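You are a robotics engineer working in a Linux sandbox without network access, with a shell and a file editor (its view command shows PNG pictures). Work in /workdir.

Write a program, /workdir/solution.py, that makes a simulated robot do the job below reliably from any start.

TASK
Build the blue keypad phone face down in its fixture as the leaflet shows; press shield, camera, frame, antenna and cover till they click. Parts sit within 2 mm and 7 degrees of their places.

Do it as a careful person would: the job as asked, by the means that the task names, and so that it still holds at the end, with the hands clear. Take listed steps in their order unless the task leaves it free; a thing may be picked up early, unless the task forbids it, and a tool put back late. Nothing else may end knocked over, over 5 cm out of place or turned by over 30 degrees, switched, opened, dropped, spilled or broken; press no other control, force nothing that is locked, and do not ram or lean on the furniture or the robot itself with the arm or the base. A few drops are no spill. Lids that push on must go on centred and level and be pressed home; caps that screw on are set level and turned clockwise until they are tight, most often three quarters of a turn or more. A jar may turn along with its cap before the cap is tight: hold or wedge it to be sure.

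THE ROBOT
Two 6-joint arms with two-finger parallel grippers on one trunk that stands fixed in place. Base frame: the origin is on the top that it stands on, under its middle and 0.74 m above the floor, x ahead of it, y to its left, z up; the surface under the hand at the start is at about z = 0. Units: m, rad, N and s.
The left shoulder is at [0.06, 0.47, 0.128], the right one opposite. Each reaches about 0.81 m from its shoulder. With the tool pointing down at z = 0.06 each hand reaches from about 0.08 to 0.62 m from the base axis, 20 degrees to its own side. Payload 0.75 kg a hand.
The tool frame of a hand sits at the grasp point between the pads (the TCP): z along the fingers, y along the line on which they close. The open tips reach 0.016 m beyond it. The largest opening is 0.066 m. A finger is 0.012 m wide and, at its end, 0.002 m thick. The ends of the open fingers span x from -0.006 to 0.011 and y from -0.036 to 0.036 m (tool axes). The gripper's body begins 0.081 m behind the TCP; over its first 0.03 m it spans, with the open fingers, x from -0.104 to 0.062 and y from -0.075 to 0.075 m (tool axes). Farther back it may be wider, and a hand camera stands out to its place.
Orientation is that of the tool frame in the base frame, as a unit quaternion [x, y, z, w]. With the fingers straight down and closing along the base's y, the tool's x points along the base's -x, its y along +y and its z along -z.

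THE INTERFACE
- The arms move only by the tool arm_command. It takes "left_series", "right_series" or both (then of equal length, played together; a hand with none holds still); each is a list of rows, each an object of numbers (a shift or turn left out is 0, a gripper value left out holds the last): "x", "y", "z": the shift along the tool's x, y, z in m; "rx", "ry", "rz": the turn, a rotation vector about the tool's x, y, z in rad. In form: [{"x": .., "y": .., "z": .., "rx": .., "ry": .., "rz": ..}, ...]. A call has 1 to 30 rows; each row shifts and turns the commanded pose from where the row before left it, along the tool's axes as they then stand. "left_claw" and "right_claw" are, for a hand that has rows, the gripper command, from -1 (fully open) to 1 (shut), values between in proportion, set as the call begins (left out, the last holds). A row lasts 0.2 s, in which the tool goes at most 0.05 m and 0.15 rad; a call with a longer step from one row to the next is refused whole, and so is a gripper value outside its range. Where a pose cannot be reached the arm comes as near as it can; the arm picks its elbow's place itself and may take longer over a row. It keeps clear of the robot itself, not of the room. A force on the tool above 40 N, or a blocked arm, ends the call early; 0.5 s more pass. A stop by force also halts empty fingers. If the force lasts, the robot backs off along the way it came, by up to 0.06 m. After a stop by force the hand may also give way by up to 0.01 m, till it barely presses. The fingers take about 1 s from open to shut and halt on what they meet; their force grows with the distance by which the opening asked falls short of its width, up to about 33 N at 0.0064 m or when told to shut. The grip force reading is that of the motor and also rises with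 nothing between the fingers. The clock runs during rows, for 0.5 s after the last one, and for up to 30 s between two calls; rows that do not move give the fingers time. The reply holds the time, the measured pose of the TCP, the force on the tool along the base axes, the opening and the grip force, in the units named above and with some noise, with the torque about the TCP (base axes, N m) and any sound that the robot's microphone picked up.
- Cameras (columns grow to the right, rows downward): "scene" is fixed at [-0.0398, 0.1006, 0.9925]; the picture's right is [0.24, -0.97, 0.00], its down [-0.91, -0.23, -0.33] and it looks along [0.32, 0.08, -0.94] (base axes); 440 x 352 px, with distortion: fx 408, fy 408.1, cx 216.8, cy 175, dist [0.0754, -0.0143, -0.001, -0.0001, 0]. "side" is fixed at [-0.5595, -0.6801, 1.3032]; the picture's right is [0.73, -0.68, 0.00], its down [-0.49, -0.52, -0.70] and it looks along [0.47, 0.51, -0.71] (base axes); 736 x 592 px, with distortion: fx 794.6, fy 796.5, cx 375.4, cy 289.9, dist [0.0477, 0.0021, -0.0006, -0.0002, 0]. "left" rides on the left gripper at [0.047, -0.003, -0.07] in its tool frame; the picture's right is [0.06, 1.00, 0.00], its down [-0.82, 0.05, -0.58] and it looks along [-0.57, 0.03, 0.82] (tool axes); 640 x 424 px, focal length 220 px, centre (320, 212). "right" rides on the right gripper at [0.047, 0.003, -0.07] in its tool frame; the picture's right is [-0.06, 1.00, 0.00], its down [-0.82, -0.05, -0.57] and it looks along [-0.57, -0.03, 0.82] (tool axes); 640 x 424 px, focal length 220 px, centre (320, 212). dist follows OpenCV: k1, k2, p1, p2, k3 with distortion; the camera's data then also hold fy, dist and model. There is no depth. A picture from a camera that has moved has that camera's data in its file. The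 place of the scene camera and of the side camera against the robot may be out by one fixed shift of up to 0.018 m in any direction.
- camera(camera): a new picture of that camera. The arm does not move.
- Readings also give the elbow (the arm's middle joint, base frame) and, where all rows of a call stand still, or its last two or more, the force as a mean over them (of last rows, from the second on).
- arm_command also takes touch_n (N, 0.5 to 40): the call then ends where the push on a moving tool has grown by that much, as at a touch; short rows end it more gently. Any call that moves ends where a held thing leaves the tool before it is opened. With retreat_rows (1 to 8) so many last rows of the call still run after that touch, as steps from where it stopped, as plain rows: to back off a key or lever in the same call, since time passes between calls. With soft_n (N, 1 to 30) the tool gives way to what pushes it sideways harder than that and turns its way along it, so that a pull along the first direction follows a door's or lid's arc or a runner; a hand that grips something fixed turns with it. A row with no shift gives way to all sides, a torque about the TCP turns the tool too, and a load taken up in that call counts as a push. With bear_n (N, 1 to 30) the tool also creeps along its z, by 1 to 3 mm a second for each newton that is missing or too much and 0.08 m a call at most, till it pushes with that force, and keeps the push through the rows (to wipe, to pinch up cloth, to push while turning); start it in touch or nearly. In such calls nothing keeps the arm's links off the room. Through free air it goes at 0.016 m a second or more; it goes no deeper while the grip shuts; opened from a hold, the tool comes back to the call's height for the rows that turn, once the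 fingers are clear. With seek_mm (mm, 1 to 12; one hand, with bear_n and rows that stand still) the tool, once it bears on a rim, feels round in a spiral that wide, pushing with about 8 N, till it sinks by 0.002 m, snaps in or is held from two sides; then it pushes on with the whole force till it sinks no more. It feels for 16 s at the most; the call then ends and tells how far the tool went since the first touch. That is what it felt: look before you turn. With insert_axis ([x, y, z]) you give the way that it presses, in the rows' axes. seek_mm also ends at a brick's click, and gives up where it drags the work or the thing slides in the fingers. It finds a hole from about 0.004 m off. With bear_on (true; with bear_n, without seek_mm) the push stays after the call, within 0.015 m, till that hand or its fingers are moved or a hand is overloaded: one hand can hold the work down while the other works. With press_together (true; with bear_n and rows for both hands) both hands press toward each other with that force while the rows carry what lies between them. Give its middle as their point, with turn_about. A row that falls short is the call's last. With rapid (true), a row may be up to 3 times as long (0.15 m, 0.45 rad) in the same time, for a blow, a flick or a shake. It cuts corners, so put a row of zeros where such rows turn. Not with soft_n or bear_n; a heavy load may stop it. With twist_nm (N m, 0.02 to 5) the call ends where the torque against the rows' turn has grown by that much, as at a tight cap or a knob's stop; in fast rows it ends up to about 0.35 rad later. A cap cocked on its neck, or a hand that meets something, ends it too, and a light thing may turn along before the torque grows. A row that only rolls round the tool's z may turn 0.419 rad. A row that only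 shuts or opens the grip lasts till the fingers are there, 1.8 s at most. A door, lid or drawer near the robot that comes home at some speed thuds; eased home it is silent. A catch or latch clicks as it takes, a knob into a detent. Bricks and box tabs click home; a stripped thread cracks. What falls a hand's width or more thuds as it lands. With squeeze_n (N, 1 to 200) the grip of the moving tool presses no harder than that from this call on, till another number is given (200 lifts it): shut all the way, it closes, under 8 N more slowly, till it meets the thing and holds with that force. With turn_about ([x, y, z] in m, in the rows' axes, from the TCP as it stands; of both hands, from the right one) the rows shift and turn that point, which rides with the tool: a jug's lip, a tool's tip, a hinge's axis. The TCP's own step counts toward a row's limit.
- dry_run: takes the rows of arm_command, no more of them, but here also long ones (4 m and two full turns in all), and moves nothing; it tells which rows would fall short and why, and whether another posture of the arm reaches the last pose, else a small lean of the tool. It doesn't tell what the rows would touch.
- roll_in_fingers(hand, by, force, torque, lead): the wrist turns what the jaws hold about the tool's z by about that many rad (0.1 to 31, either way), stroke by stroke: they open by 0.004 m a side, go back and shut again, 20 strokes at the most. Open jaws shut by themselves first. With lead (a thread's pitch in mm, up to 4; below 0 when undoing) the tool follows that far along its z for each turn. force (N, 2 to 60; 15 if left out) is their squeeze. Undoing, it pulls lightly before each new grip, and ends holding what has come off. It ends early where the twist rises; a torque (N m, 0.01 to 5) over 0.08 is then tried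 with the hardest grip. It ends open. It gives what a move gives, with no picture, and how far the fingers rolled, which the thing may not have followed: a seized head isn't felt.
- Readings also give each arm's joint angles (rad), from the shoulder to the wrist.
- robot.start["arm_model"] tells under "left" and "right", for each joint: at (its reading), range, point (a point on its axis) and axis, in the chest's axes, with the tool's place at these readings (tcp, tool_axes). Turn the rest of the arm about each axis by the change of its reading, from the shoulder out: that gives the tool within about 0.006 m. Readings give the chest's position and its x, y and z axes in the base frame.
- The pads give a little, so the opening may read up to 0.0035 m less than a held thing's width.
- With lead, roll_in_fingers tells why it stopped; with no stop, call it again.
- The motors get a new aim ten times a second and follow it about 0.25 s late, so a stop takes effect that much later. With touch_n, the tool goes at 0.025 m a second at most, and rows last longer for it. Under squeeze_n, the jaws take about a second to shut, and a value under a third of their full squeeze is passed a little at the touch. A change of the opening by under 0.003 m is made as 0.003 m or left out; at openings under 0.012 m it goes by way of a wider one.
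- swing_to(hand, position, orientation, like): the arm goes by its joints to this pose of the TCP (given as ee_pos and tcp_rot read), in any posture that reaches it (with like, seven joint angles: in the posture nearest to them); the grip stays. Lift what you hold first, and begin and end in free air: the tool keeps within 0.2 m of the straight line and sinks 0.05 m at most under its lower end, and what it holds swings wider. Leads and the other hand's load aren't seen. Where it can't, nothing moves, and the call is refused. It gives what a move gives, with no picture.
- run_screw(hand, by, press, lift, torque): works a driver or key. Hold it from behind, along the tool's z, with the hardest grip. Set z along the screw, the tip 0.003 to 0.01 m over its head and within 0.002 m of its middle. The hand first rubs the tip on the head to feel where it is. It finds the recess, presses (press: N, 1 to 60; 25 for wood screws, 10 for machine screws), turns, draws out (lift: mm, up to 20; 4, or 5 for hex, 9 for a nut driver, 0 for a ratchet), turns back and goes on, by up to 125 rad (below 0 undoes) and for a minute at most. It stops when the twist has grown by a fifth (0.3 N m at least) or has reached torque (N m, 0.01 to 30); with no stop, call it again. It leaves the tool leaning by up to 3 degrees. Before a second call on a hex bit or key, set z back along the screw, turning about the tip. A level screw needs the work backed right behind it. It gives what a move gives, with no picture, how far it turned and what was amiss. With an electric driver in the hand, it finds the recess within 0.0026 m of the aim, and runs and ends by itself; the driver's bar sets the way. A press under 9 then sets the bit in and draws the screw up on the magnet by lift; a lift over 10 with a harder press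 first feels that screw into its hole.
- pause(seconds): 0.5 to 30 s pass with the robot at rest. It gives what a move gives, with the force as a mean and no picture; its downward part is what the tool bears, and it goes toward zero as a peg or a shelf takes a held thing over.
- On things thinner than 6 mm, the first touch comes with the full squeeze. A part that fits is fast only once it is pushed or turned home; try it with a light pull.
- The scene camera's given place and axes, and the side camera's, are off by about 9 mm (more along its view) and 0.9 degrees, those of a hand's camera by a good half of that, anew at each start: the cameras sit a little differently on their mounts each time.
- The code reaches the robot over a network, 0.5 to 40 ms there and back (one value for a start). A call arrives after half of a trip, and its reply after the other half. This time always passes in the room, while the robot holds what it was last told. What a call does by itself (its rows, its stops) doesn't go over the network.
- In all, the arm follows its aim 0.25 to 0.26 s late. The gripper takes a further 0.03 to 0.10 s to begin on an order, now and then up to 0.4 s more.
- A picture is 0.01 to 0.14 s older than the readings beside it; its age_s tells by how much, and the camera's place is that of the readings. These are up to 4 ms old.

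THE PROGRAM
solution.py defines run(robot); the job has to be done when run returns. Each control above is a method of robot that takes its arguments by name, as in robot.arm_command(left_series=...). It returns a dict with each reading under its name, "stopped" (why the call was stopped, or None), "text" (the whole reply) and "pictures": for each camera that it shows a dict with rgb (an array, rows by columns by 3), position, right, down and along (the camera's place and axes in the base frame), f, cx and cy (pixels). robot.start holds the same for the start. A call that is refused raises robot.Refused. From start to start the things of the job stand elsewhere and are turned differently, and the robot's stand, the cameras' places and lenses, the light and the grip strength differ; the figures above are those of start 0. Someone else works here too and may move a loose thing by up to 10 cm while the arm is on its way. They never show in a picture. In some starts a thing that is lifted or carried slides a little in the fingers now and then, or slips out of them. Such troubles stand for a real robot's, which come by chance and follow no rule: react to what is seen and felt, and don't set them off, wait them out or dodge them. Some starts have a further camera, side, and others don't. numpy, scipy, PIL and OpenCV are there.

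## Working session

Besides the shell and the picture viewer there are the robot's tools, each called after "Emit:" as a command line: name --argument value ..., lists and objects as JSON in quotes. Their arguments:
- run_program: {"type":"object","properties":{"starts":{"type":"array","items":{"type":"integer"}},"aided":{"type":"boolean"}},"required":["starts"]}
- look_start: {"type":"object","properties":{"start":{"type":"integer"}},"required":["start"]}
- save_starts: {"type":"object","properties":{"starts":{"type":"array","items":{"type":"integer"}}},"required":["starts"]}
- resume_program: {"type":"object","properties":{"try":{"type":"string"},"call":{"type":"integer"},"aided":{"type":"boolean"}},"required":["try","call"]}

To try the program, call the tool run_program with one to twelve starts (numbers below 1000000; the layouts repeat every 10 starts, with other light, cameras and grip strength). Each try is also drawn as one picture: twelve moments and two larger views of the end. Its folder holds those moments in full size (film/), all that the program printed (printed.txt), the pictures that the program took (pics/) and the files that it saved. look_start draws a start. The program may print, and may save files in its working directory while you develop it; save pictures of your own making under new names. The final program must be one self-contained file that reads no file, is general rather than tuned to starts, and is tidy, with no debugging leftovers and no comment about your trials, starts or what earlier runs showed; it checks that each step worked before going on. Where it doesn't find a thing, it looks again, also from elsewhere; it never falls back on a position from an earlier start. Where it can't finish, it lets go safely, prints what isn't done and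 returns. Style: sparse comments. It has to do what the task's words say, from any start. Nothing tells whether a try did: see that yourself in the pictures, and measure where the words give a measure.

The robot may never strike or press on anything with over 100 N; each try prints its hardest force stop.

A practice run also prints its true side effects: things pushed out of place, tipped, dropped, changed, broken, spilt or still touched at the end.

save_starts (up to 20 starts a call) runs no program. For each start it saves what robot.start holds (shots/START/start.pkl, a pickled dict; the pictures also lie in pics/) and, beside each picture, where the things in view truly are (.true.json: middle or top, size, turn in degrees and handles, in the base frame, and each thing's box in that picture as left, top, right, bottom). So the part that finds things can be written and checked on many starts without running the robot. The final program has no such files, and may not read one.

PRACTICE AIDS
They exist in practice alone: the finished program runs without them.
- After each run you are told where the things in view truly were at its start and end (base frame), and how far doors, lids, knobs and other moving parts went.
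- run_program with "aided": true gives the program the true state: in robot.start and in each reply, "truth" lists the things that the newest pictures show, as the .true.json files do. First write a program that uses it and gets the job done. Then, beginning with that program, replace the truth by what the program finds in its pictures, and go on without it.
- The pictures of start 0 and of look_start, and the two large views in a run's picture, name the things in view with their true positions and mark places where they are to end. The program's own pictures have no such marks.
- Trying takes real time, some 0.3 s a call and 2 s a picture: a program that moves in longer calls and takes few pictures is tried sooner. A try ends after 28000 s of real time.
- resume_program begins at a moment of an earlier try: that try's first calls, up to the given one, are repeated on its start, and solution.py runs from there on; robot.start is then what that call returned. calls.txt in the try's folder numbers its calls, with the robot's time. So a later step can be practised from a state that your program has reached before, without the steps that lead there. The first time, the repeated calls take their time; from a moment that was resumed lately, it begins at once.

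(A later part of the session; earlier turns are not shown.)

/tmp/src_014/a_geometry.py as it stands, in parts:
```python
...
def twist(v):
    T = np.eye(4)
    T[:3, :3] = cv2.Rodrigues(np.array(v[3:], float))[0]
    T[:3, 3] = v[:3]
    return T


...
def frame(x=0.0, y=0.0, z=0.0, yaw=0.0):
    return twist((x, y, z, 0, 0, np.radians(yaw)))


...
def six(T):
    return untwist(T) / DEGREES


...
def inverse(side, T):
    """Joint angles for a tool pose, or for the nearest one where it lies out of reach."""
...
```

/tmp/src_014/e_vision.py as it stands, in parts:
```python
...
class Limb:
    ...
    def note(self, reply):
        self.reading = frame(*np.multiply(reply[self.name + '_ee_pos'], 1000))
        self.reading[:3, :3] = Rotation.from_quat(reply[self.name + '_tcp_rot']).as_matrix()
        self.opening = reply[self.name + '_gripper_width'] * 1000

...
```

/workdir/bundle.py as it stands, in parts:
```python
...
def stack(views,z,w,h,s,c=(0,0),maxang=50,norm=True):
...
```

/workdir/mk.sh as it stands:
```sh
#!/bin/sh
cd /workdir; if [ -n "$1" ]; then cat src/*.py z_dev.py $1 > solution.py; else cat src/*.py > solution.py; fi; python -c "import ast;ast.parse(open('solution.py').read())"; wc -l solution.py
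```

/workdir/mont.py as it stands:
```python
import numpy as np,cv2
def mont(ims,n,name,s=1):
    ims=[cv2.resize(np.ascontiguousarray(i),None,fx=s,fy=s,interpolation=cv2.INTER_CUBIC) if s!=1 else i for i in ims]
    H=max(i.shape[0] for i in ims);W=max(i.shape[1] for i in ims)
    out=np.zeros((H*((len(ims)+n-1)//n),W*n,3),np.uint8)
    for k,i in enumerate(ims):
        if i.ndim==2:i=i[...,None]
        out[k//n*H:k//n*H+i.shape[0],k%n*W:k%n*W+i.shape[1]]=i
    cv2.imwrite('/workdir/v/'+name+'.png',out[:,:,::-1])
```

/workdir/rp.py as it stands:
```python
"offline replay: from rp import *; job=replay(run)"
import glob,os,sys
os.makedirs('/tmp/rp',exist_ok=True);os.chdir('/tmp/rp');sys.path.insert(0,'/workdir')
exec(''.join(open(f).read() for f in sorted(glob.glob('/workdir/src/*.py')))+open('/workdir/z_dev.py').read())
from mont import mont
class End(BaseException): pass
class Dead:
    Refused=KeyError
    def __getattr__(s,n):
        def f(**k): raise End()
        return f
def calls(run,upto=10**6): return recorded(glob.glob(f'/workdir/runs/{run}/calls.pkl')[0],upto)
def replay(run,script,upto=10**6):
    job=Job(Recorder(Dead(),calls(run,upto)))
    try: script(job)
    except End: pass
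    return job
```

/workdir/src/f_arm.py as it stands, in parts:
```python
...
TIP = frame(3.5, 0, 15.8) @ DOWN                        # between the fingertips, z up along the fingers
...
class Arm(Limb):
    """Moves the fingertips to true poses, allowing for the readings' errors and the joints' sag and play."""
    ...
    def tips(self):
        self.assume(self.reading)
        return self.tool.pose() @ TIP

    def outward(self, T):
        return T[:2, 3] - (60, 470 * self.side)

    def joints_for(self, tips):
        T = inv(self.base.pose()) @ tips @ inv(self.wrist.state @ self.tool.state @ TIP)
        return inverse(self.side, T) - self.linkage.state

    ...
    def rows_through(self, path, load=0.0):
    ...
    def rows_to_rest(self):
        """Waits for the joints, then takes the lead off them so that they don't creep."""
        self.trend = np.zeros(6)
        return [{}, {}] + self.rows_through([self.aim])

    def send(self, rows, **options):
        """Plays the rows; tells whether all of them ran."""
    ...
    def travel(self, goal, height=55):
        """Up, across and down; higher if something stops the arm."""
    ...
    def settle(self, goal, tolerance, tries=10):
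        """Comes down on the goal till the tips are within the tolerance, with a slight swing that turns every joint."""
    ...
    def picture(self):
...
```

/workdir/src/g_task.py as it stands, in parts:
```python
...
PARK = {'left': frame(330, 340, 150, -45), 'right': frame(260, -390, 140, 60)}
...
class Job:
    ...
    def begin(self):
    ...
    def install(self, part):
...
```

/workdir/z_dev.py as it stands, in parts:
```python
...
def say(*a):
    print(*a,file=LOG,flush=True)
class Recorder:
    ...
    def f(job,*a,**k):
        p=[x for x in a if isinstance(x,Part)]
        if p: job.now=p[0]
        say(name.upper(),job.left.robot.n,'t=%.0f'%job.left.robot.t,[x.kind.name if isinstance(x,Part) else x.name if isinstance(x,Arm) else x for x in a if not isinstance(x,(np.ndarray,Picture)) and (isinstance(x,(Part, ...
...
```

```bash
cd /workdir; python -W ignore sm.py 017_start5; python -W ignore sm.py 017_start7 'back|main|key|micro'; for s in 2 3; do python -W ignore sm.py 017_start$s key;  tail -12 runs/017_start$s/dev.txt | cut -c1-200; done
```

```text
== 017_start5
PICK 34 l front  s3+7 m66,67,58 grip[-0.0 0.0 -2.7 -0.0 0.3] T[0.6 -1.5 -1.2]
PLACE 51 l front  s9 m50,53,59,62 grip[-0.1 0.0 -2.7] down[-0.8 -0.3 0.5] F-0 end[-0.3 -0.3 0.1 -0.0 -0.1 -0.0] T[0.3 -1.5 0.1]
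PICK 68 l displa s2+9 m56,57,57 grip[-0.3 -0.0 -1.2 -0.0 0.1] T[-0.3 -1.1 0.3]
PLACE 86 l displa s5 m71,70,67,73 grip[-0.5 0.0 -1.2] down[-0.1 0.0 -0.2] F1 end[-0.1 -0.3 -0.1 0.0 0.1 0.1] T[-0.6 -0.5 0.4]
PICK 99 l key sh s3+8 m86,80,77 grip[0.9 0.0 -3.9 0.5 0.1] T[-1.9 -0.9 -0.5]
PLACE 117 l key sh s4+8+1+10 m82,82,84,83,83,77,87 grip[0.8 -0.0 -3.7] down[0.0 -0.2 0.4] F4 end[-0.4 -0.1 -0.1 -0.1 0.1 -0.2] T[-0.7 -0.7 0.2]
PICK 151 l microp s2+3 m78,74,78 grip[-1.9 -0.0 -1.1 -0.2 0.4] T[-0.8 -0.9 -0.5]
PLACE 163 l microp s4 m58,53,64,62 grip[-1.7 -0.0 -1.0] down[-1.1 -0.7 2.5] F0 end[0.1 0.0 0.0 -0.0 0.0 0.1] T[0.3 -1.1 0.4]
PICK 175 l earpie s2+8 m87,85,83 grip[3.1 0.0 -1.2 0.2 -0.2] T[-0.6 -0.9 -0.1]
PLACE 192 l earpie s3 m84,64,61,49 grip[3.2 0.0 -1.3] down[0.1 -0.2 2.5] F2 end[0.1 0.1 0.0 -0.0 0.0 0.0] T[-0.2 -1.3 0.4]
PICK 203 l main b s3+4 m75,74,69 grip[-7.5 0.0 1.6 -0.5 0.2] T[0.7 -0.8 0.1]
PLACE 217 l main b s5 m66,52,50,56 grip[-7.5 0.0 1.7] down[-0.4 -0.0 2.7] F-0 end[-0.2 -0.1 0.1 -0.1 0.1 -0.0] T[0.1 -0.5 0.2]
PICK 230 r shield s5+5 m68,62,81 grip[-0.4 -0.1 -0.4 0.5 -0.2] T[-1.3 -1.5 0.5]
PLACE 248 r shield s1 m71,66,65,73 T[-1.5 -0.8 0.0]
PICK 257 l shield s2+5 m75,67,71 grip[0.6 0.1 -0.6 -0.0 0.1] T[-1.2 -1.1 0.4]
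PLACE 272 l shield s10+10+8 m72,72,79,76,71,79 grip[0.7 0.1 -0.6] down[-0.4 -0.1 0.9] F3 end[0.5 -0.2 0.1 0.0 0.1 -0.1] T[-0.8 -0.3 1.8]
PRESS 310  shield s4 m79,80 end[0.4 -0.2 0.1 0.0 0.1 0.1] 18N T[-0.8 -0.4 0.8]
PICK 324 r camera s2+6 m72,60,56 grip[-0.7 0.0 -3.9 -0.1 0.3] T[-2.1 -1.4 0.2]
PLACE 340 r camera s1 m35,31,38,36 T[-1.4 -1.2 -0.1]
PICK 349 l camera s1+6 m55,54,52 grip[0.2 -0.0 -4.1 0.0 0.2] T[-0.6 -1.1 -0.7]
PLACE 364 l camera s3 m45,31,32,64 grip[0.3 0.0 -4.2] down[-0.3 -0.4 2.1] F0 end[0.5 0.0 0.1 0.0 0.1 0.1] T[-1.1 -1.7 1.7]
PRESS 375  camera s1 m52,62 end[0.6 -0.0 0.1 0.0 0.1 0.2] 6N T[-1.0 -0.6 0.7]
PICK 384 l inner  s1+3 m64,64,67 grip[-0.2 -0.1 -2.8 -0.3 0.1] T[1.4 -1.6 -0.3]
PLACE 395 l inner  s5+2 m67,60,63,63,66 grip[0.2 -0.0 -6.8] down[-0.6 -0.3 -0.5] F-1 end[-0.2 -0.3 -0.2 0.0 -0.0 0.1] T[-0.7 -2.0 -1.2]
PRESS 411  inner  s6 m64,63 end[-0.3 -0.3 -0.6 0.0 -0.0 0.1] 24N T[0.3 -2.1 -1.8]
PICK 428 r torch s2+6 m89,71,61 grip[0.7 -0.1 -2.6 -0.3 0.1] T[-1.9 -1.2 0.3]
PLACE 444 r torch s2 m56,61,65,81 T[-0.8 -1.3 -0.1]
PICK 454 l torch s4+8 m76,78,73 grip[1.0 -0.0 -3.0 0.0 -0.4] T[-0.7 -0.5 0.3]
PLACE 474 l torch s10!+5 m72,78,78,81,78 grip[0.9 0.1 -3.2] down[-0.1 -0.0 0.4] F-0 end[-0.2 0.1 -0.0 -0.0 -0.0 -0.2] T[-0.2 -2.0 -0.9]
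PICK 498 r motor s2+10 m65,59,50 grip[0.1 -0.0 -3.5 -0.1 0.1] T[-0.9 -1.7 -0.1]
PLACE 518 r motor s3 m62,55,56,53 T[-0.9 -2.0 0.0]
PICK 529 l motor s1+9 m62,59,44 grip[0.8 0.0 -2.2 -0.3 -0.9] T[-0.6 0.5 0.1]
PLACE 547 l motor s8 m63,60,55,70 grip[-0.6 -0.1 -2.7] down[-0.8 0.1 1.0] F-1 end[0.1 0.0 -0.0 -0.0 0.0 0.0] T[0.2 -1.7 -0.7]
PICK 563 l ringer s1+1 m85,82,84 grip[1.2 -0.1 -2.4 -0.0 -0.2] T[-1.5 -1.5 -0.4]
PLACE 572 l ringer s8+9 m71,66,69,80,82 grip[1.3 -0.1 -2.5] down[-0.8 -0.1 0.5] F1 end[0.2 -0.1 0.0 0.0 0.0 0.0] T[-0.3 -1.4 -0.7]
PICK 598 r batter s1+5 m75,86,86 grip[-0.4 -0.0 -2.7 0.9 -0.4] T[-2.1 -2.3 0.9]
PLACE 612 r batter s5 m88,87,84,83 T[-1.2 -1.7 0.1]
PICK 625 l batter s2+4 m83,83,77 grip[0.9 -0.0 -3.5 -0.2 -0.7] T[-0.6 -1.5 0.4]
PLACE 639 l batter s5 m71,73,75,88 grip[0.9 -0.0 -3.4] down[-1.0 -0.1 -0.0] F-2 end[-0.0 -0.1 -0.1 0.1 0.2 0.1] T[-0.5 -1.6 -0.3]
PICK 652 l antenn s4+8 m69,78,78 grip[0.1 -0.1 -4.2 -0.3 7.6] T[-0.7 -2.5 -0.3]
PLACE 671 l antenn s5+8 m66,53,42,44,51 grip[0.3 -0.1 -4.3] down[0.4 -0.2 0.8] F3 end[0.7 -0.2 0.1 0.0 0.1 0.1] T[-0.3 -0.3 0.6]
PRESS 693  antenn s2 m61,69 end[0.5 -0.2 0.1 0.0 0.1 0.2] 6N T[0.7 -0.5 -0.5]
PICK 703 l back c s2+2 m73,73,84 grip[0.2 -0.0 -4.0 -0.1 0.1] T[0.6 -2.3 -0.1]
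PLACE 714 l back c s7+9+5+7 m76,77,79,78,77,73,66 grip[0.2 -0.0 -4.0] down[-0.6 0.7 0.8] F-0 end[-0.2 0.4 -0.2 0.1 -0.2 -0.0] T[-0.3 -1.7 -0.3]
PRESS 753  back c s4 m61,70 end[0.3 0.3 -1.8 0.2 -0.1 0.1] 18N T[-0.2 -1.3 0.3]
== 017_start7
PICK 94 r key sh s2+1 m80,76,79 grip[-0.0 -0.0 -4.0 0.6 0.1] T[12.8 3.4 0.1]
PLACE 105 r key sh s1 m79,78,78,73 T[12.0 3.5 0.2]
PICK 114 l key sh s2+2 m79,74,81 grip[0.4 -0.1 -3.1 0.6 0.5] T[13.6 3.3 -0.2]
PLACE 126 l key sh s6+4+8+4 m85,85,82,84,83,82,92 grip[0.5 -0.0 -3.0] down[-1.0 -0.9 2.1] F1 end[-0.3 0.4 0.0 -0.2 0.0 -0.1] T[10.1 4.7 0.8]
PICK 159 r microp s3+5 m61,60,53 grip[1.3 0.0 -2.5 -0.0 0.2] T[12.6 3.5 0.6]
PLACE 175 r microp s1+1+2 m37,45,43,42,48,54 T[13.1 3.6 -0.1]
PICK 189 l microp s1+4 m69,43,48 grip[-1.0 -0.1 -2.6 -0.6 0.0] T[12.2 4.1 0.2]
PLACE 202 l microp s10+5+4 m53,59,49,49,55,65 grip[-1.2 -0.1 -2.8] down[-0.5 -0.8 1.6] F-0 end[-0.0 -0.0 -0.0 0.0 -0.0 -0.0] T[9.3 3.8 1.1]
PICK 255 l main b s3+5 m75,70,74 grip[-8.9 -0.1 1.4 -0.0 0.2] T[7.8 3.6 -0.3]
PLACE 270 l main b s2+2 m61,56,56,54,59 grip[-8.9 -0.1 1.5] down[-0.1 -0.4 3.1] F0 end[0.0 -0.4 0.1 -0.3 -0.1 0.1] T[9.9 3.9 0.8]
PLACE 327 l shield s5+5+6 m72,74,72,75,71,83 grip[1.0 0.0 -0.0] down[0.1 0.1 1.4] F1 end[0.2 0.1 0.1 -0.0 0.0 0.1] T[9.9 4.9 2.5]
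PLACE 404 l camera s3+4 m33,22,20,21,51 grip[1.1 -0.1 -4.6] down[0.8 1.2 0.8] F0 end[0.4 0.4 0.0 -0.1 0.1 -0.1] T[11.6 4.0 2.4]
PICK 744 l back c s1 m15,14 grip[-0.7 0.5 -14.0 -0.1 0.1] T[-38.4 -11.2 0.5]
== 017_start2
PICK 110 r key sh s2+7 m78,74,74 grip[-0.4 -0.0 -2.9 0.1 0.1] T[-1.1 -2.9 -0.8]
PLACE 127 r key sh s1 m75,70,71,75 T[1.7 -3.1 -0.7]
PICK 136 l key sh s3+10 m78,75 grip[-1.0 0.1 -11.1 0.3 0.2] T[1.5 -3.4 -0.6] !!156 stopped in row 3 (left hand): the held thing left th
PICK 136 t=222 ['left', 'key sheet']
  go 137 t=225 True [ 260. -390.  140.] [-1.82  0.62 -1.96  0.73 -0.91  0.05]
  grip 138 65.0 ->65.1 0.1
  go 139 t=230 True [158.3  -64.87  42.2 ] [ -1.11   4.56 -10.25   1.4   -0.5   -0.14]
  look 140 l fixt 0.58/141 stands 0.33/217 front  0.77/73 displa 0.91/47 key sh 0.78/415 microp 0.63/27 earpie 0.93/31 motor 0.78/22 ringer 0.87/46 batter 0.92/52 antenn 0.75/42
      tips->part [  0.39  -5.6  -18.29  -1.19  -0.57 -89.97] seat->part [ 263.48 -151.31    4.08    0.32    0.41   16.25] open 65.1 F [ 0.2  2.4 -1.4] true [ 1.54 -3.43 -0.62] -73.0 0
  settle 143 True 3 [-0.2  -1.71 -0.33 -0.22 -0.03  0.13] F [ 0.6 -3.7 -1. ] sag [ -2.8   -4.43 -16.81  15.53   0.85  -5.25]
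  look 144 l fixt 0.58/136 stands 0.31/209 front  0.76/66 displa 0.90/37 key sh 0.75/451 microp 0.75/28 earpie 0.92/33 motor 0.80/22 ringer 0.84/51 batter 0.90/60 antenn 0.72/46
      tips->part [ -1.     0.07 -11.11   0.35   0.17 -90.05] seat->part [ 263.53 -151.25    3.82    0.46    0.39   16.24] open 65.1 F [ 0.6 -3.7 -1. ] true [ 1.5  -3.42 -0.6 ] -73.0 0
  settle 154 True 10 [ 0.81  0.02  1.28 -0.19  0.1  -0.02] F [-0.6  2.2 -1.3] sag [ -1.3   -1.89 -22.5   16.17   6.37  -3.27]
  grip 155 0 ->54.2 12.3
  ! 156 stopped in row 3 (left hand): the held thing left the tool; the commanded pose is now the measured one ['stopped in row 3 (left hand): the held thing left the tool; the commanded pose is now t
== 017_start3
PICK 88 l key sh s2+4 m78,74,75 grip[0.7 -0.0 -3.8 0.4 0.0] T[0.4 -0.7 0.4]
PLACE 101 l key sh s4+4+2 m80,83,81,83 grip[0.6 -0.0 -3.6] down[-1.3 -0.8 3.6] F-1 end[-1.2 -0.2 3.0 0.0 0.1 0.2] T[0.4 -1.0 0.1] !!122 stopped in row 4 (left hand): the held thing left th
  look 103 l fixt 0.72/583 front  0.79/483 displa 0.67/215 key sh 0.80/395 main b 0.58/171 back c 0.65/55
      tips->part [  0.63  -0.02  -3.66   0.46   0.14 -89.88] seat->part [-1.65 -0.57 18.    0.   -0.69  0.64] open 54.5 F [ 0.8 -0.9 -0.2] true [ 0.78 -1.42  0.11] -89.0 1
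  settle 107 True 4 [-0.21  0.29  0.24 -0.08  0.24 -0.15] F [ 0.1  0.3 -1. ] sag [-1.03 -7.91  2.65 10.41 -2.5  -7.26]
  look 108 l fixt 0.76/653 front  0.78/588 displa 0.62/215 key sh 0.83/422 main b 0.49/61 back c 0.61/46
      tips->part [  0.6   -0.02  -3.62   0.41   0.18 -89.86] seat->part [-1.4  -0.35  3.42 -0.2  -0.12 -0.11] open 54.5 F [ 0.1  0.3 -1. ] true [ 0.6  -1.16 -0.34] -90.0 1
  settle 112 True 4 [-0.48  0.19  0.39  0.16  0.09  0.02] F [ 2.2 -1.6 -0.7] sag [-0.15 -8.35  4.08  9.43 -2.92 -4.94]
  look 113 l fixt 0.76/645 front  0.79/559 displa 0.64/207 key sh 0.81/426 main b 0.50/60 back c 0.63/49
      tips->part [  0.58  -0.01  -3.6    0.38   0.21 -89.85] seat->part [-1.28 -0.84  3.59 -0.08  0.06  0.03] open 54.5 F [ 2.2 -1.6 -0.7] true [ 1.03 -1.07  0.47] -90.0 1
  settle 115 True 2 [ 0.02  0.04 -0.11  0.21 -0.07  0.24] F [ 2.4 -3.5 -0.7] sag [-0.62 -6.02  2.14  8.66 -1.17 -3.44]
  look 116 l fixt 0.76/628 front  0.79/573 displa 0.65/219 key sh 0.83/429 main b 0.55/58 back c 0.55/49
      tips->part [  0.57  -0.01  -3.6    0.36   0.21 -89.85] seat->part [-1.22 -0.21  2.98  0.01  0.11  0.19] open 54.5 F [ 2.4 -3.5 -0.7] true [ 0.38 -1.02  0.08] -90.0 0
  ! 122 stopped in row 4 (left hand): the held thing left the tool; the commanded pose is now the measured one ['stopped in row 4 (left hand): the held thing left the tool; the commanded pose is now t
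```

```bash
cd /workdir; cat > t22.py <<'EOF'
from rp import *
rec=[]
old=Arm.near
def near(self,goal,tol):
    import inspect
    if inspect.stack()[1].function=='settle':
        rec.append((self.robot.n,self.name,norm(self.outward(goal)),six(inv(goal)@self.tips()),(inverse(self.side,self.reading)-self.aim)*1000,self.sag*1000,inspect.stack()[1].frame.f_locals['n'],self.aim.copy(),tol))
    return old(self,goal,tol)
Arm.near=near
def script(job):
    job.begin()
    for p in job.parts.values(): job.install(p)
job=replay(sys.argv[1],script,int(sys.argv[2]))
pickle.dump(rec,open('/tmp/rec.pkl','wb'))
np.set_printoptions(precision=1)
for r in rec[:70]: print(r[0],r[1][0],'%.0f'%r[2],r[6],r[3][:3],r[4],r[5])
EOF
time python -W ignore t22.py 017_start5 330 | sed 's/  */ /g; s/\[ /[/g'
```

```text
38 l 191 0 [1.8 1.6 2.6] [6.8 -8. -4.5 -2.3 1.9 10.2] [1.5 3.6 -2.6 4.2 -2.1 -0. ]
39 l 191 1 [0.7 1.7 0.3] [-4.1 1.7 -2.8 4.1 -4.3 -7.6] [-4. 10. 1. 6.1 -3.6 -8.2]
40 l 191 2 [0.7 1.2 1.1] [1. 1.7 -6.2 -0.5 4.5 -2.4] [-1.8 9.1 2.5 3.9 -1.3 -4.2]
42 l 190 0 [-0.4 -0.4 -0.7] [0.9 2. 1.6 -2.2 -1.5 3. ] [-1.8 9.1 2.5 3.9 -1.3 -4.2]
43 l 190 1 [-0.5 0.6 0.1] [-4.9 1.3 -1.3 1.2 0.6 -6.7] [-2.5 7.4 1.2 5.7 -0.1 -6.6]
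44 l 190 2 [1.4 -0.5 0.2] [11.1 -1.8 0.5 -3.9 -0.9 14.3] [0.1 6.8 1.9 5. -0.4 -3. ]
45 l 190 3 [1.5 1.7 1. ] [4.7 -0.5 -4.2 -2.2 -1.6 2.4] [-4.4 7.5 1.7 6.6 -0. -8.7]
46 l 190 4 [0.7 0.8 -0.2] [1.1 6.2 -4.7 0.3 0.9 -2.9] [-5.9 7.7 3. 7.3 0.5 -9.5]
47 l 190 5 [-1. 0.6 -0.4] [-6.1 -1.5 2.9 -0.1 -5.3 -5.5] [-6.2 5.8 4.4 7.2 0.2 -8.6]
48 l 190 6 [0.2 -0.3 0.2] [-3.6 -0.1 -1. 6.4 2.7 -11.8] [-4.4 6.2 3.6 7.2 1.8 -6.9]
54 l 390 0 [-1.1 -0.7 -2.3] [-0.8 5.3 1.1 0.9 1.4 -3.4] [-1.1 -0. 4.1 9.2 -1.2 -5.1]
55 l 390 1 [0. -0.2 -1.1] [-0.8 3.8 -1.7 2.7 1.6 -0.3] [-0.5 -4.3 3.2 8.5 -2.3 -2.3]
56 l 390 2 [-1.2 0.1 0.5] [-2.1 -2.2 1.4 0. 2.8 -4.3] [-0.1 -6.3 4.2 7.1 -3.2 -2.2]
57 l 390 3 [-0.2 1.4 -0.2] [-0.6 1.4 -1.4 -5.4 -1.6 1.6] [0.7 -5.4 3.6 7.1 -4.3 -0.5]
58 l 390 4 [0.6 -0.8 -0.9] [2.9 0.6 2.7 -0.6 -5.2 2.4] [0.9 -5.9 4.1 8.8 -3.8 -1. ]
59 l 390 5 [-0.7 0.9 0.8] [-2.8 -1.5 -0.9 -0.3 2.5 -6.3] [0.1 -6. 3.2 9. -2.2 -1.7]
60 l 390 6 [0.2 0.6 -1.2] [-1.7 2.5 1. 1.7 -5.5 -0.7] [0.9 -5.6 3.5 9.1 -3. 0.2]
61 l 390 7 [2. -0.1 -0.1] [3.5 6.7 -10.1 -0.1 7.6 5.5] [1.4 -6.3 3.2 8.6 -1.3 0.4]
62 l 390 8 [0. -0.2 0.2] [0.6 0.7 -1.8 -0.3 3.3 -0.1] [0.4 -8.3 6.2 8.6 -3.6 -1.3]
72 l 483 0 [0.5 1.2 -1.9] [-1.5 8.1 -7.4 -0.8 3.2 -3. ] [-0.5 -6.3 2. 11.4 -7.6 -2.5]
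73 l 483 1 [-0.3 -1.4 0.8] [3. -5.1 6.2 -1.5 -3.3 7.4] [0.7 -12.8 7.9 12. -10.1 -0.1]
75 l 483 0 [1.8 -0.5 0.2] [3.2 1.5 -3.6 -2.1 -2.2 8.2] [0.7 -12.8 7.9 12. -10.1 -0.1]
76 l 483 1 [0.6 -0.3 0.5] [1.2 0.2 -2.3 -0.4 1.6 -0.2] [-1.8 -14. 10.8 13.7 -8.4 -6.6]
77 l 483 2 [-0.5 -0.5 0.2] [-0.2 -3.2 4.8 1.7 -2.9 -2.4] [-2.5 -14.1 12.1 13.9 -9.2 -6.5]
78 l 483 3 [-1.5 -0.3 1. ] [-1.3 -7.1 8.6 1.7 -2.9 -3.6] [-2.4 -12.8 10.1 13.2 -8. -5.6]
79 l 483 4 [1.7 0.4 0.4] [-0.2 4.1 -8.8 1.7 3.4 0.4] [-2. -10.6 7.4 12.7 -7.1 -4.5]
80 l 483 5 [-1.3 0.3 -1.7] [-1.9 -0.3 6.6 0.5 -4.9 -2.2] [-1.9 -11.8 10. 12.2 -8.1 -4.6]
81 l 483 6 [-0. -1.2 -0.7] [3.3 -0.4 3.2 -2.5 -2.5 2.7] [-1.4 -11.7 8.1 12. -6.6 -3.9]
82 l 483 7 [-0.4 -0.7 1.4] [0. -3.6 1.1 2.5 3.1 0.2] [-2.3 -11.6 7.1 12.8 -5.9 -4.7]
83 l 483 8 [0.2 0.1 -0.5] [-0.7 0.6 0.7 1.6 -2.5 2.7] [-2.3 -10.5 6.8 12. -6.8 -4.8]
89 l 413 0 [0.9 -1.3 0.4] [3.2 -1.8 1.3 1.4 -0.9 -0.2] [-0.6 -9.5 12.2 11. -11.2 -5.8]
90 l 413 1 [0.1 1.3 0. ] [-2.9 1.5 -2.4 1.4 -0.5 -3.6] [-3.1 -8. 11.2 9.9 -10.5 -5.7]
91 l 413 2 [0.5 -0.7 0.2] [1. 1.1 -2.6 2. 4.1 2.9] [-1.5 -8.8 12.5 9.1 -10.2 -3.8]
92 l 413 3 [-1.8 -0.2 0. ] [-1.1 -1.4 2.2 -2.4 4.3 -1.2] [-2. -9.3 13.5 8.3 -11.9 -4.9]
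93 l 413 4 [-0. -0.4 -0.5] [-0.7 -2.1 5.4 3.4 -7. -2.5] [-1.6 -8.8 12.8 9.1 -13.2 -4.5]
103 l 568 0 [0.9 -1.5 -4.4] [-0. 15.1 -14.1 -0.4 0.3 -6.7] [-2.2 -13.8 19.9 11.1 -18.8 -4.3]
104 l 568 1 [-1.5 2. 1.4] [0.7 -10.1 14.7 0.5 -0.6 4.2] [-2.2 -25.8 31.2 11.5 -19. 1.1]
105 l 568 2 [0.2 -0.8 1. ] [0.4 -2.4 1.1 -0.2 -3.6 2. ] [-2.6 -20.4 23.4 11.2 -18.7 -1.1]
107 l 567 0 [0.2 -0.1 -2.4] [-0.7 -0.1 8.1 1.3 -10.5 2.2] [-2.6 -20.4 23.4 11.2 -18.7 -1.1]
108 l 567 1 [0.5 -1.1 2. ] [-0.2 4.7 -15.9 0.5 10.5 0.9] [-2.1 -20.3 16.9 10.2 -10.3 -2.9]
109 l 567 2 [1.7 0.5 -0.4] [-2. 4.4 -7.2 -2.9 5.1 -2.3] [-2. -22.8 24.9 9.9 -15.9 -3.4]
110 l 567 3 [0.6 -0.7 0.5] [0.1 3.3 -8.1 -1.4 3.4 -0.4] [-1.2 -24.6 27.7 11. -17.9 -2.5]
111 l 567 4 [-1. 0.1 0.4] [1.8 -6.9 11.8 -0.7 -8.1 -0.7] [-1.2 -25.7 30.3 11.5 -19. -2.4]
112 l 567 5 [-0. -0.2 1.1] [-0. -0.5 -2.9 0.5 2.7 -2.7] [-1.8 -23.6 26.8 11.7 -16.6 -2.2]
113 l 567 6 [-1. 0.1 -2. ] [1.4 -2.3 11. 0.5 -9.4 -3.1] [-1.8 -23.5 27.6 11.5 -17.4 -1.4]
114 l 567 7 [-0.8 0. 0.1] [1.4 -0.8 1.1 -0.3 0.9 3. ] [-2.2 -22.8 24.3 11.4 -14.6 -0.5]
120 l 369 0 [-1.9 -0.9 2.3] [4.6 -10.3 5.9 1.4 -2.4 10. ] [-2.5 -15.3 16.8 7.4 -17.3 -0.5]
121 l 369 1 [1.5 -0.2 0.7] [-2.3 -2.7 1.4 -0.3 -6.6 -1.8] [-6.2 -7.1 12.1 6.3 -15.4 -8.5]
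122 l 369 2 [1. 0.8 -0. ] [-3.5 -1. 1.6 -0.1 -2.8 -5. ] [-4.9 -5.6 11.4 6.5 -11.9 -7.6]
123 l 369 3 [-0.2 0.4 -0.5] [2.1 2.8 -2.3 -5.2 4.5 5.6] [-3.5 -5.2 10.8 6.5 -10.8 -5.6]
125 l 369 0 [0.6 0.1 -1.8] [-0.8 2.6 3.4 -1. -9.2 -1.7] [-3.5 -5.2 10.8 6.5 -10.8 -5.6]
126 l 369 1 [-1.3 0.4 0.4] [3.1 -3.4 3.5 -2.6 1. 3.2] [-2.8 -7.3 8.1 7.3 -3.4 -4.3]
127 l 369 2 [-0.3 0.7 0.1] [-2. 1. -1.6 2.9 5.8 -5. ] [-4.5 -5.5 6.2 8.7 -4. -6. ]
128 l 369 3 [0.1 0.2 0.8] [-1.8 -1.9 -0.5 2.6 1.9 -4.7] [-3.7 -5.9 6.8 7.6 -6.3 -4. ]
129 l 369 4 [-1.2 -0.7 -0.4] [4.2 -0.3 2. -1.1 -2. 11.5] [-3.1 -5.3 7. 6.7 -7. -2.5]
130 l 369 5 [0.7 -0.9 -0.3] [-0.8 3.3 -4. 2.5 0.2 -1.6] [-4.3 -5.2 6.4 7. -6.3 -5.9]
131 l 369 6 [0.4 -0.6 -0.9] [0.8 1.9 0.7 -1.1 -5.7 -1.8] [-4.1 -6.2 7.6 6.3 -6.4 -5.5]
132 l 369 7 [0.3 -0.2 0.6] [-0.7 0.5 -3.3 0.8 3.9 1.5] [-4.3 -6.8 7.4 6.6 -4.7 -4.9]
134 l 369 0 [0.1 -0.3 -0.2] [2.5 2.6 -3.3 -4.5 3.2 7.9] [-4.3 -6.8 7.4 6.6 -4.7 -4.9]
136 l 369 0 [0.6 0.1 0.1] [-2.2 1.7 -3. 1.6 2.8 -4. ] [-4.3 -6.8 7.4 6.6 -4.7 -4.9]
137 l 369 1 [-0.4 0.7 -0.2] [0.5 -2.4 4.5 -2.1 -3.3 -1.2] [-2.6 -8.1 9.7 5.3 -6.9 -1.7]
138 l 369 2 [-1.4 0.9 -0.5] [0.2 0.6 1.1 1.8 5.5 0.3] [-2.8 -6.8 7.3 6.4 -5.1 -1.1]
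139 l 369 3 [0.8 -1.6 -0.6] [4.9 6. -6.7 -7.4 1.1 12.4] [-2.9 -7.1 6.9 5.7 -7.3 -1.2]
140 l 369 4 [-0.5 -0. -1. ] [1.2 -0.4 4.8 -0.5 -7. 2.7] [-4.5 -9. 9.1 8.1 -7.7 -5.2]
141 l 369 5 [0.5 -0.7 0.6] [-1.3 1.3 -4.5 3.2 3.2 -3.9] [-4.9 -8.9 7.6 8.2 -5.6 -6. ]
142 l 369 6 [0.3 -1.1 0.6] [1.6 1.6 -4.9 -0.4 3.5 1. ] [-4.5 -9.3 9. 7.3 -6.5 -4.8]
143 l 369 7 [0.7 1.3 -1.2] [-3.6 1.1 3.3 -0.4 -4.2 1.9] [-5. -9.8 10.4 7.4 -7.6 -5.1]
144 l 369 8 [-0.3 0.9 -0.3] [-1.6 -1. 2.7 1.4 -0.2 -3.3] [-3.9 -10.1 9.4 7.5 -6.3 -5.7]
145 l 369 9 [-0.3 -0.6 0.5] [4.6 -2.4 1.7 -6.1 -3.1 7.4] [-3.4 -9.8 8.6 7.1 -6.3 -4.7]
155 l 544 0 [-0.7 -0.9 -2.3] [1.9 3. 2.2 -2.7 0.5 1.9] [-3.2 -10.8 13.4 9.4 -9.4 -4.2]
real	0m45.959s
user	1m9.596s
sys	0m0.536s
```

```bash
cd /workdir; cat > x2.py <<'EOF'
def run(robot):
    job=Job(Recorder(robot));a=job.left;job.right.travel(PARK['right'],200)
    rng=np.random.default_rng(0)
    for spot in ((310,170),(170,-70)):
        G=frame(*spot,70,-90);a.travel(G);out=(np.array(spot)-(60,470));out=np.r_[out/norm(out),0];tan=np.cross((0,0,1),out)
        for mode in 'ABD':
            A=[];C=[];R=[]
            for k in range(10):
                g=frame(*rng.uniform(-1,1,3))@G
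                top=frame(z=6)@g;top[:3,:3]=twist((0,0,0,*np.radians(1.6*tan+1.2*out)))[:3,:3]@top[:3,:3]
                qa,qb=a.joints_for(top),a.joints_for(g)
                rows=a.rows_through([qa])+[{}]+a.rows_through([(qa+qb)/2,qb])
                a.send(rows+(a.rows_to_rest() if mode=='B' else [{}]));A.append(six(inv(g)@a.tips()))
                if mode=='D':
                    a.send(a.rows_to_rest()[2:]);R.append(six(inv(g)@a.tips())-A[-1])
                b=six(inv(g)@a.tips());a.send([{}],squeeze_n=14,left_claw=0.3*(k%2));C.append(six(inv(g)@a.tips())-b)
            say(spot,mode,'mean',np.mean(A,0)[:3],'sd',np.std(A,0,ddof=1)[:3],'creep',np.mean(C,0)[:3],np.std(C,0)[:3],*(('relax',np.mean(R,0)[:3],np.std(R,0)[:3]) if R else ()))
EOF
./mk.sh x2.py
```

```text
1207 solution.py
```

Emit:
run_program --starts '[5,7]' --aided true

```text
start 5: the program ran to its end; ended at 193 s after 143 calls; force stops 0; side effects: none; picture: runs/018_start5/film.png
truly, at the start (base frame, m): front shell middle [0.222, 0.368, 0.018], turned -97.0 degrees; green main board middle [0.305, 0.355, 0.015], turned -101.0 degrees; display module middle [0.246, 0.024, 0.015], turned -90.0 degrees; key sheet middle [0.24, -0.068, 0.016], turned -96.0 degrees; earpiece middle [0.314, 0.034, 0.015], turned -93.0 degrees; microphone middle [0.312, -0.01, 0.015], turned -93.0 degrees; ringer speaker middle [0.374, 0.026, 0.016], turned -93.0 degrees; vibration motor middle [0.371, -0.03, 0.016], turned -93.0 degrees; torch lamp middle [0.368, -0.08, 0.016], turned -93.0 degrees; white battery middle [0.439, -0.066, 0.016], turned -90.0 degrees; shield can middle [0.309, -0.06, 0.015], turned -89.0 degrees; camera module middle [0.306, -0.108, 0.018], turned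 -93.0 degrees; inner frame middle [0.388, 0.342, 0.011], turned -98.0 degrees; antenna block middle [0.444, 0.022, 0.016], turned -96.0 degrees; back cover middle [0.471, 0.329, 0.011], turned -100.0 degrees; parts board middle [0.345, -0.034, 0.007], turned -93.0 degrees
truly, at the end (base frame, m): front shell middle [0.222, 0.368, 0.018], turned -97.0 degrees; green main board middle [0.305, 0.355, 0.015], turned -101.0 degrees; display module middle [0.246, 0.024, 0.015], turned -90.0 degrees; key sheet middle [0.24, -0.068, 0.016], turned -96.0 degrees; earpiece middle [0.314, 0.034, 0.015], turned -93.0 degrees; microphone middle [0.312, -0.01, 0.015], turned -93.0 degrees; ringer speaker middle [0.374, 0.026, 0.016], turned -93.0 degrees; vibration motor middle [0.371, -0.03, 0.016], turned -93.0 degrees; torch lamp middle [0.368, -0.08, 0.016], turned -93.0 degrees; white battery middle [0.439, -0.066, 0.016], turned -90.0 degrees; shield can middle [0.309, -0.06, 0.015], turned -89.0 degrees; camera module middle [0.306, -0.108, 0.018], turned -93.0 degrees; inner frame middle [0.388, 0.342, 0.011], turned -98.0 degrees; antenna block middle [0.444, 0.022, 0.016], turned -96.0 degrees; back cover middle [0.471, 0.329, 0.011], turned -100.0 degrees; brown mailer left wall top middle [0.308, -0.387, 0.002], turned to 0.0 degrees (shut 90.0, open 0.0)
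truly, parts that move: brown mailer left wall top turns from 90 (shut) to 0 (open) degrees: 0 at the start, 0 to 0 on the way, 0 at the end

start 7: the program ran to its end; ended at 192 s after 143 calls; force stops 0; side effects: none; picture: runs/018_start7/film.png
truly, at the start (base frame, m): front shell middle [0.22, 0.421, 0.018], turned -89.0 degrees; green main board middle [0.304, 0.42, 0.015], turned -93.0 degrees; display module middle [0.179, -0.046, 0.015], turned -90.0 degrees; key sheet middle [0.174, -0.138, 0.016], turned -96.0 degrees; earpiece middle [0.248, -0.036, 0.015], turned -93.0 degrees; microphone middle [0.245, -0.08, 0.015], turned -93.0 degrees; ringer speaker middle [0.307, -0.043, 0.016], turned -93.0 degrees; vibration motor middle [0.304, -0.099, 0.016], turned -93.0 degrees; torch lamp middle [0.302, -0.149, 0.016], turned -93.0 degrees; white battery middle [0.373, -0.135, 0.016], turned -90.0 degrees; shield can middle [0.243, -0.13, 0.015], turned -89.0 degrees; camera module middle [0.24, -0.178, 0.018], turned -93.0 degrees; inner frame middle [0.388, 0.419, 0.011], turned -90.0 degrees; antenna block middle [0.377, -0.047, 0.016], turned -96.0 degrees; back cover middle [0.472, 0.418, 0.011], turned -92.0 degrees; parts board middle [0.278, -0.104, 0.007], turned -93.0 degrees
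truly, at the end (base frame, m): front shell middle [0.22, 0.421, 0.018], turned -89.0 degrees; green main board middle [0.304, 0.42, 0.015], turned -93.0 degrees; display module middle [0.179, -0.046, 0.015], turned -90.0 degrees; key sheet middle [0.174, -0.138, 0.016], turned -96.0 degrees; earpiece middle [0.248, -0.036, 0.015], turned -93.0 degrees; microphone middle [0.245, -0.08, 0.015], turned -93.0 degrees; ringer speaker middle [0.307, -0.043, 0.016], turned -93.0 degrees; vibration motor middle [0.304, -0.099, 0.016], turned -93.0 degrees; torch lamp middle [0.302, -0.149, 0.016], turned -93.0 degrees; white battery middle [0.373, -0.135, 0.016], turned -90.0 degrees; shield can middle [0.243, -0.13, 0.015], turned -89.0 degrees; camera module middle [0.24, -0.178, 0.018], turned -93.0 degrees; inner frame middle [0.388, 0.419, 0.011], turned -90.0 degrees; antenna block middle [0.377, -0.047, 0.016], turned -96.0 degrees; back cover middle [0.472, 0.418, 0.011], turned -92.0 degrees; parts board middle [0.278, -0.104, 0.007], turned -93.0 degrees
truly, parts that move: brown mailer left wall top turns from 90 (shut) to 0 (open) degrees: 0 at the start, 0 to 0 on the way, 0 at the end
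```

```bash
cd /workdir; grep -h mean runs/018_start*/dev.txt | sed 's/  */ /g; s/\[ /[/g'
```

```text
(310, 170) A mean [0.94 -0.77 1.21] sd [0.5 0.7 0.78] creep [-0.16 -0.17 -0.05] [0.82 0.57 0.25]
(310, 170) B mean [0.81 -0.39 0.74] sd [0.66 0.51 0.74] creep [-0.39 -0.1 -0.02] [0.52 0.55 0.07]
(310, 170) D mean [-0.28 -0.5 1.08] sd [0.72 0.34 0.67] creep [-0.43 -0.08 0.05] [0.52 0.6 0.11] relax [0.34 0.53 -0.14] [0.44 0.3 0.17]
(170, -70) A mean [-1.23 -0.54 -4.13] sd [0.63 0.53 0.5 ] creep [-0.55 -0.1 0.14] [0.57 0.41 0.4 ]
(170, -70) B mean [-1.03 -1.13 -5.49] sd [0.7 0.72 1.54] creep [-0.08 0.11 0.5 ] [1.2 0.51 0.74]
(170, -70) D mean [-0.88 -2.41 -2.87] sd [0.45 0.24 0.45] creep [0.11 0.12 0.13] [1.11 0.33 0.67] relax [-0.57 0.05 -0.63] [0.72 0.19 1.95]
(310, 170) A mean [1.29 -1. 0.17] sd [0.28 0.42 0.39] creep [-0.51 0.02 0.01] [0.35 0.46 0.41]
(310, 170) B mean [1.51 -0.67 -0.58] sd [0.6 0.36 0.41] creep [-0.41 -0.02 0.04] [0.64 0.4 0.08]
(310, 170) D mean [0.97 -0.92 -1.55] sd [0.34 0.56 0.25] creep [0.03 -0.01 0.03] [0.19 0.33 0.09] relax [-0.16 0.45 -0.04] [0.5 0.35 0.16]
(170, -70) A mean [-0.61 -0.95 -2.2 ] sd [0.51 0.49 0.32] creep [-0.97 -0.1 0.16] [0.85 0.35 0.44]
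(170, -70) B mean [-0.74 -0.15 -3.06] sd [0.67 0.42 1.83] creep [-0.97 -0.02 0.31] [0.72 0.36 0.87]
(170, -70) D mean [-1.86 -0.31 -1.29] sd [0.45 0.53 0.44] creep [-0.6 0.15 0.5 ] [0.77 0.31 1.12] relax [0.32 0.1 -1.16] [0.46 0.28 1.23]
```

```bash
cd /workdir; cat > t23.py <<'EOF'
from rp import *
np.set_printoptions(precision=1)
C=list(calls(sys.argv[1]));prev=None
def rd(r):
    T=frame(*np.multiply(r['left_ee_pos'],1000));T[:3,:3]=Rotation.from_quat(r['left_tcp_rot']).as_matrix();return T
for i,(n,k,r) in enumerate(C[1:],1):
    if n!='arm_command': continue
    T=rd(r);q=inverse(1,T)
    if prev is not None and int(sys.argv[2])<=i<=int(sys.argv[3]) and len(k.get('left_series',[]))==1:
        print(i,'claw',k.get('left_claw'),'dt %.2f'%(r['time']-pt),'dq',(q-prev)*1000,'dp',((T@TIP)-(pT@TIP))[:3,3],'row',np.array(list(k['left_series'][0].values()))[:3]*1000, [round(x,3) for x in r['left_joint angles']] if 0 else '')
    prev=q;pT=T;pt=r['time']
EOF
python -W ignore t23.py 018_start5 1 110 | sed 's/  */ /g; s/\[ /[/g'
```

```text
4 claw 0.0 dt 2.20 dq [-3.8 -5.2 5.7 0.2 1.5 -9.5] dp [-0.1 2.4 0.5] row [] 
6 claw 0.3 dt 1.10 dq [-0.4 -4.2 7.5 1.8 -7.5 -4. ] dp [-0.6 0.4 -0.4] row [] 
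8 claw 0.0 dt 1.40 dq [-0.5 0.8 -0.4 2.4 1.4 -1.5] dp [-0.3 -0. -0.2] row [] 
10 claw 0.3 dt 1.10 dq [-0.1 -0.6 0.9 2.2 -0.5 -3.8] dp [-0.4 -0.1 -0. ] row [] 
12 claw 0.0 dt 2.00 dq [-0.2 1.5 -1. -2.8 -6.3 -1.8] dp [1.5 -0.8 -0.3] row [] 
14 claw 0.3 dt 0.90 dq [-0.5 0.6 -0.5 2.4 1.7 -1.5] dp [-0.3 0. -0.1] row [] 
16 claw 0.0 dt 1.00 dq [0.5 1.2 -1.3 0.2 2.1 -2.5] dp [-0.2 -0.1 -0.1] row [] 
18 claw 0.3 dt 1.50 dq [-0.7 0.4 -1.4 4.6 2.5 -5.4] dp [-0.6 -0.3 0.2] row [] 
20 claw 0.0 dt 1.30 dq [0.2 0.2 -0.2 0.2 2.1 0.1] dp [-0.3 0.2 0. ] row [] 
22 claw 0.3 dt 1.00 dq [0.8 -0.2 0.7 0. -0.5 -0.7] dp [-0.3 -0.1 -0.1] row [] 
24 claw 0.0 dt 1.40 dq [1. -0. 0.4 -4.8 -4. 3. ] dp [0.9 -0.2 -0.1] row [] 
26 claw 0.3 dt 1.20 dq [1.1 -0.6 1.2 -2.2 -0.4 0.6] dp [-0.2 0.2 -0.1] row [] 
28 claw 0.0 dt 0.90 dq [-0.2 -0.6 1.2 -2. 1.6 -0.8] dp [-0.1 0.8 -0.1] row [] 
30 claw 0.3 dt 0.90 dq [-0.3 0.5 -1. -2.2 0.8 -0.8] dp [0.5 0.2 0.1] row [] 
32 claw 0.0 dt 0.90 dq [-0.7 0.3 -0.5 2.2 -0.1 -1.6] dp [-0. -0.2 -0. ] row [] 
34 claw 0.3 dt 0.90 dq [-0.5 -0.3 0.5 0.2 1.9 -2. ] dp [-0.2 0.5 0. ] row [] 
36 claw 0.0 dt 0.70 dq [-0.9 -0.3 0.5 5.1 5.4 -3. ] dp [-1.3 0.6 0. ] row [] 
38 claw 0.3 dt 1.10 dq [-0.5 -0.7 1. 0. -0.3 -0.5] dp [0. 0.3 0. ] row [] 
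40 claw 0.0 dt 0.90 dq [-0.5 0.4 -0.9 2.4 2.3 -1.5] dp [-0.3 0. 0.1] row [] 
42 claw 0.3 dt 1.70 dq [-0. -1.3 2.2 -4. 3.4 1.7] dp [-0.3 1.6 -0.1] row [] 
44 claw None dt 0.70 dq [0.1 -0.6 2. -0.6 -7.4 0.3] dp [0.7 -0.7 -0.3] row [-1.9 0.5 2. ] 
45 claw 0.0 dt 0.90 dq [-0.1 0.7 -1.8 -1.6 7.3 6.2] dp [-0.4 1. 0.2] row [] 
47 claw None dt 0.90 dq [-0.7 0.5 -0.7 1.8 -4. -1.4] dp [0.6 -0.9 -0. ] row [-1.9 0.5 2. ] 
48 claw 0.3 dt 1.10 dq [0.1 -0.1 -0.3 -1.8 4.5 0.8] dp [-0.3 0.9 0.1] row [] 
50 claw None dt 0.80 dq [0.2 0.3 0.7 -0.2 -3. 0.3] dp [0.2 -0.3 -0.3] row [-1.9 0.5 1.9] 
51 claw 0.0 dt 0.90 dq [-0.8 -1.1 1.5 2. -2.6 -1.6] dp [-0. -0.1 -0. ] row [] 
53 claw None dt 0.70 dq [0.3 0.1 1. -4.6 -2.7 2.2] dp [0.8 0.3 -0.3] row [-1.9 0.5 1.9] 
54 claw 0.3 dt 1.00 dq [0.6 -0.5 0.3 2.8 5.9 -0.5] dp [-1.5 0.5 0.1] row [] 
56 claw None dt 0.70 dq [0.3 -0.4 2.1 -0.2 -3.6 0.3] dp [0. -0.1 -0.4] row [-1.9 0.5 1.9] 
57 claw 0.0 dt 1.80 dq [-0. -0.4 1.4 -2.6 -4.7 1.1] dp [0.8 -0.1 -0.2] row [] 
59 claw None dt 0.70 dq [0.1 -1.1 1.6 -0.4 -4.5 0.3] dp [0.3 -0.3 -0. ] row [-1.9 0.5 2. ] 
60 claw 0.3 dt 1.10 dq [-0.7 -1.6 2. 2. -2.5 -1.5] dp [-0.1 -0. 0.1] row [] 
62 claw None dt 0.80 dq [-1.2 -0.4 1. 1.5 -6.7 -1.8] dp [0.8 -0.8 -0.1] row [-1.9 0.5 2. ] 
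63 claw 0.0 dt 1.30 dq [-0.3 0.2 -0.3 -2.2 0.3 -2.2] dp [0.4 0.3 0. ] row [] 
65 claw None dt 0.70 dq [-1. -0.6 0.5 2. -2.1 -1.8] dp [0.2 -0.2 0.1] row [-1.9 0.5 2. ] 
66 claw 0.3 dt 1.20 dq [0.3 -0.3 0.1 -3.7 6.6 1.8] dp [-0.4 1.5 0.1] row [] 
68 claw None dt 0.70 dq [-0.2 -2.5 3.9 -1.1 -11.4 0.3] dp [1. -0.8 -0.1] row [-1.9 0.5 2. ] 
69 claw 0.0 dt 1.40 dq [-0. -0.4 0.6 -2.2 -0. -2. ] dp [0.2 0.4 0. ] row [] 
71 claw None dt 0.70 dq [0.4 0.1 -0.5 -4.4 0.8 0.8] dp [0.5 0.4 0.1] row [-1.9 0.5 2. ] 
72 claw 0.3 dt 1.10 dq [0.3 -0.3 0.5 -2.4 -2. 5.6] dp [0.4 0. 0. ] row [] 
75 claw 0.0 dt 0.90 dq [-1.2 -1. -0.4 2.7 9.2 -1.4] dp [-0.3 1.8 0.7] row [] 
77 claw 0.3 dt 1.20 dq [-2.6 -2.1 3.6 6.1 -3.1 -2.9] dp [0.1 0.1 0.1] row [] 
79 claw 0.0 dt 0.70 dq [0.3 -3.4 6.2 -1.1 -4.5 0.4] dp [0. 0.3 -0. ] row [] 
81 claw 0.3 dt 1.00 dq [0.3 -10.7 18.1 -1.6 -13.5 -1. ] dp [0. 0.6 0.5] row [] 
83 claw 0.0 dt 0.90 dq [-0.4 -8.5 18.3 2.8 -16.5 -0.5] dp [-0.4 0.1 -0.8] row [] 
85 claw 0.3 dt 0.90 dq [-0.2 -11.3 19.6 1.7 -16.6 -1.6] dp [-0.3 0.2 0.4] row [] 
87 claw 0.0 dt 0.90 dq [-1.7 -9.9 18.3 3.3 -17.8 -1.9] dp [0.3 -0.2 -0. ] row [] 
89 claw 0.3 dt 0.90 dq [0.2 -9.9 17. 3.3 -9.3 -2.8] dp [-1. 1.2 0.4] row [] 
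91 claw 0.0 dt 0.90 dq [-2.2 -11.8 21.1 2.8 -16. -2.3] dp [0.5 0.8 0.2] row [] 
93 claw 0.3 dt 1.10 dq [-0.6 -6.6 12.2 0.6 -8.4 -0.6] dp [0.1 0.7 -0. ] row [] 
95 claw 0.0 dt 1.00 dq [-0.7 -0.4 0.1 2.2 3.7 -2.2] dp [-0.2 0.7 0.2] row [] 
97 claw 0.3 dt 1.60 dq [0.2 -0.5 -4.7 -1.1 3.6 0.2] dp [0.2 -0.3 1.7] row [] 
99 claw 0.0 dt 0.90 dq [0.4 0.9 -2. -2.8 0.5 0.5] dp [0.4 -0.2 0.1] row [] 
101 claw 0.3 dt 1.70 dq [0. 1.1 -2.8 -1.1 -7.2 0.1] dp [0.6 -2. 0.2] row [] 
103 claw 0.0 dt 1.00 dq [-0.9 -2.4 4.1 1.1 -0.1 -0.9] dp [0.1 0.8 0.1] row [] 
105 claw 0.3 dt 0.90 dq [-0.6 -0.2 0.4 3.9 9.2 2. ] dp [-0.9 1.9 0. ] row [] 
107 claw 0.0 dt 0.90 dq [0.1 2.2 -5. -2.8 9.5 0.2] dp [0.3 1.1 0.3] row [] 
109 claw 0.3 dt 1.10 dq [0.4 -2.1 -3.5 -1.7 6.7 0.5] dp [0. 0.5 2.2] row [] 
```

```bash
cd /workdir; cat > x2.py <<'EOF'
def run(robot):
    R=Recorder(robot);job=Job(R);a=job.left;job.right.travel(PARK['right'],200)
    np.set_printoptions(precision=1)
    G=frame(310,170,70,-90);a.travel(G);a.settle(G,0.5,3)
    out=np.array([250,-300,0])/390.5;B=np.array([out,np.cross((0,0,1),out),(0,0,1)])
    def series(name,f,n=14):
        P=[];t=R.t
        for k in range(n):
            f(k);P.append(B@((a.reading@TIP)[:3,3]-G[:3,3]))
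        P=np.array(P);say('#',name,'dt %.2f'%((R.t-t)/n),'\n# rad',P[:,0],'\n# tan',P[:,1],'\n# z',P[:,2])
    series('zero rows',lambda k:a.send([{}]))
    series('pause',lambda k:a.note(R.pause(seconds=0.7)))
    series('picture',lambda k:a.picture(),5)
    series('5 rows',lambda k:a.send([{}]*5))
    series('claw',lambda k:a.send([{}],squeeze_n=14,left_claw=0.3*(k%2)))
    series('touch rows',lambda k:a.send([{}],touch_n=30))
    series('soft rows',lambda k:a.send([{}],soft_n=30))
    series('rapid rows',lambda k:a.send([{}],rapid=True))
EOF
./mk.sh x2.py
```

```text
1208 solution.py
```

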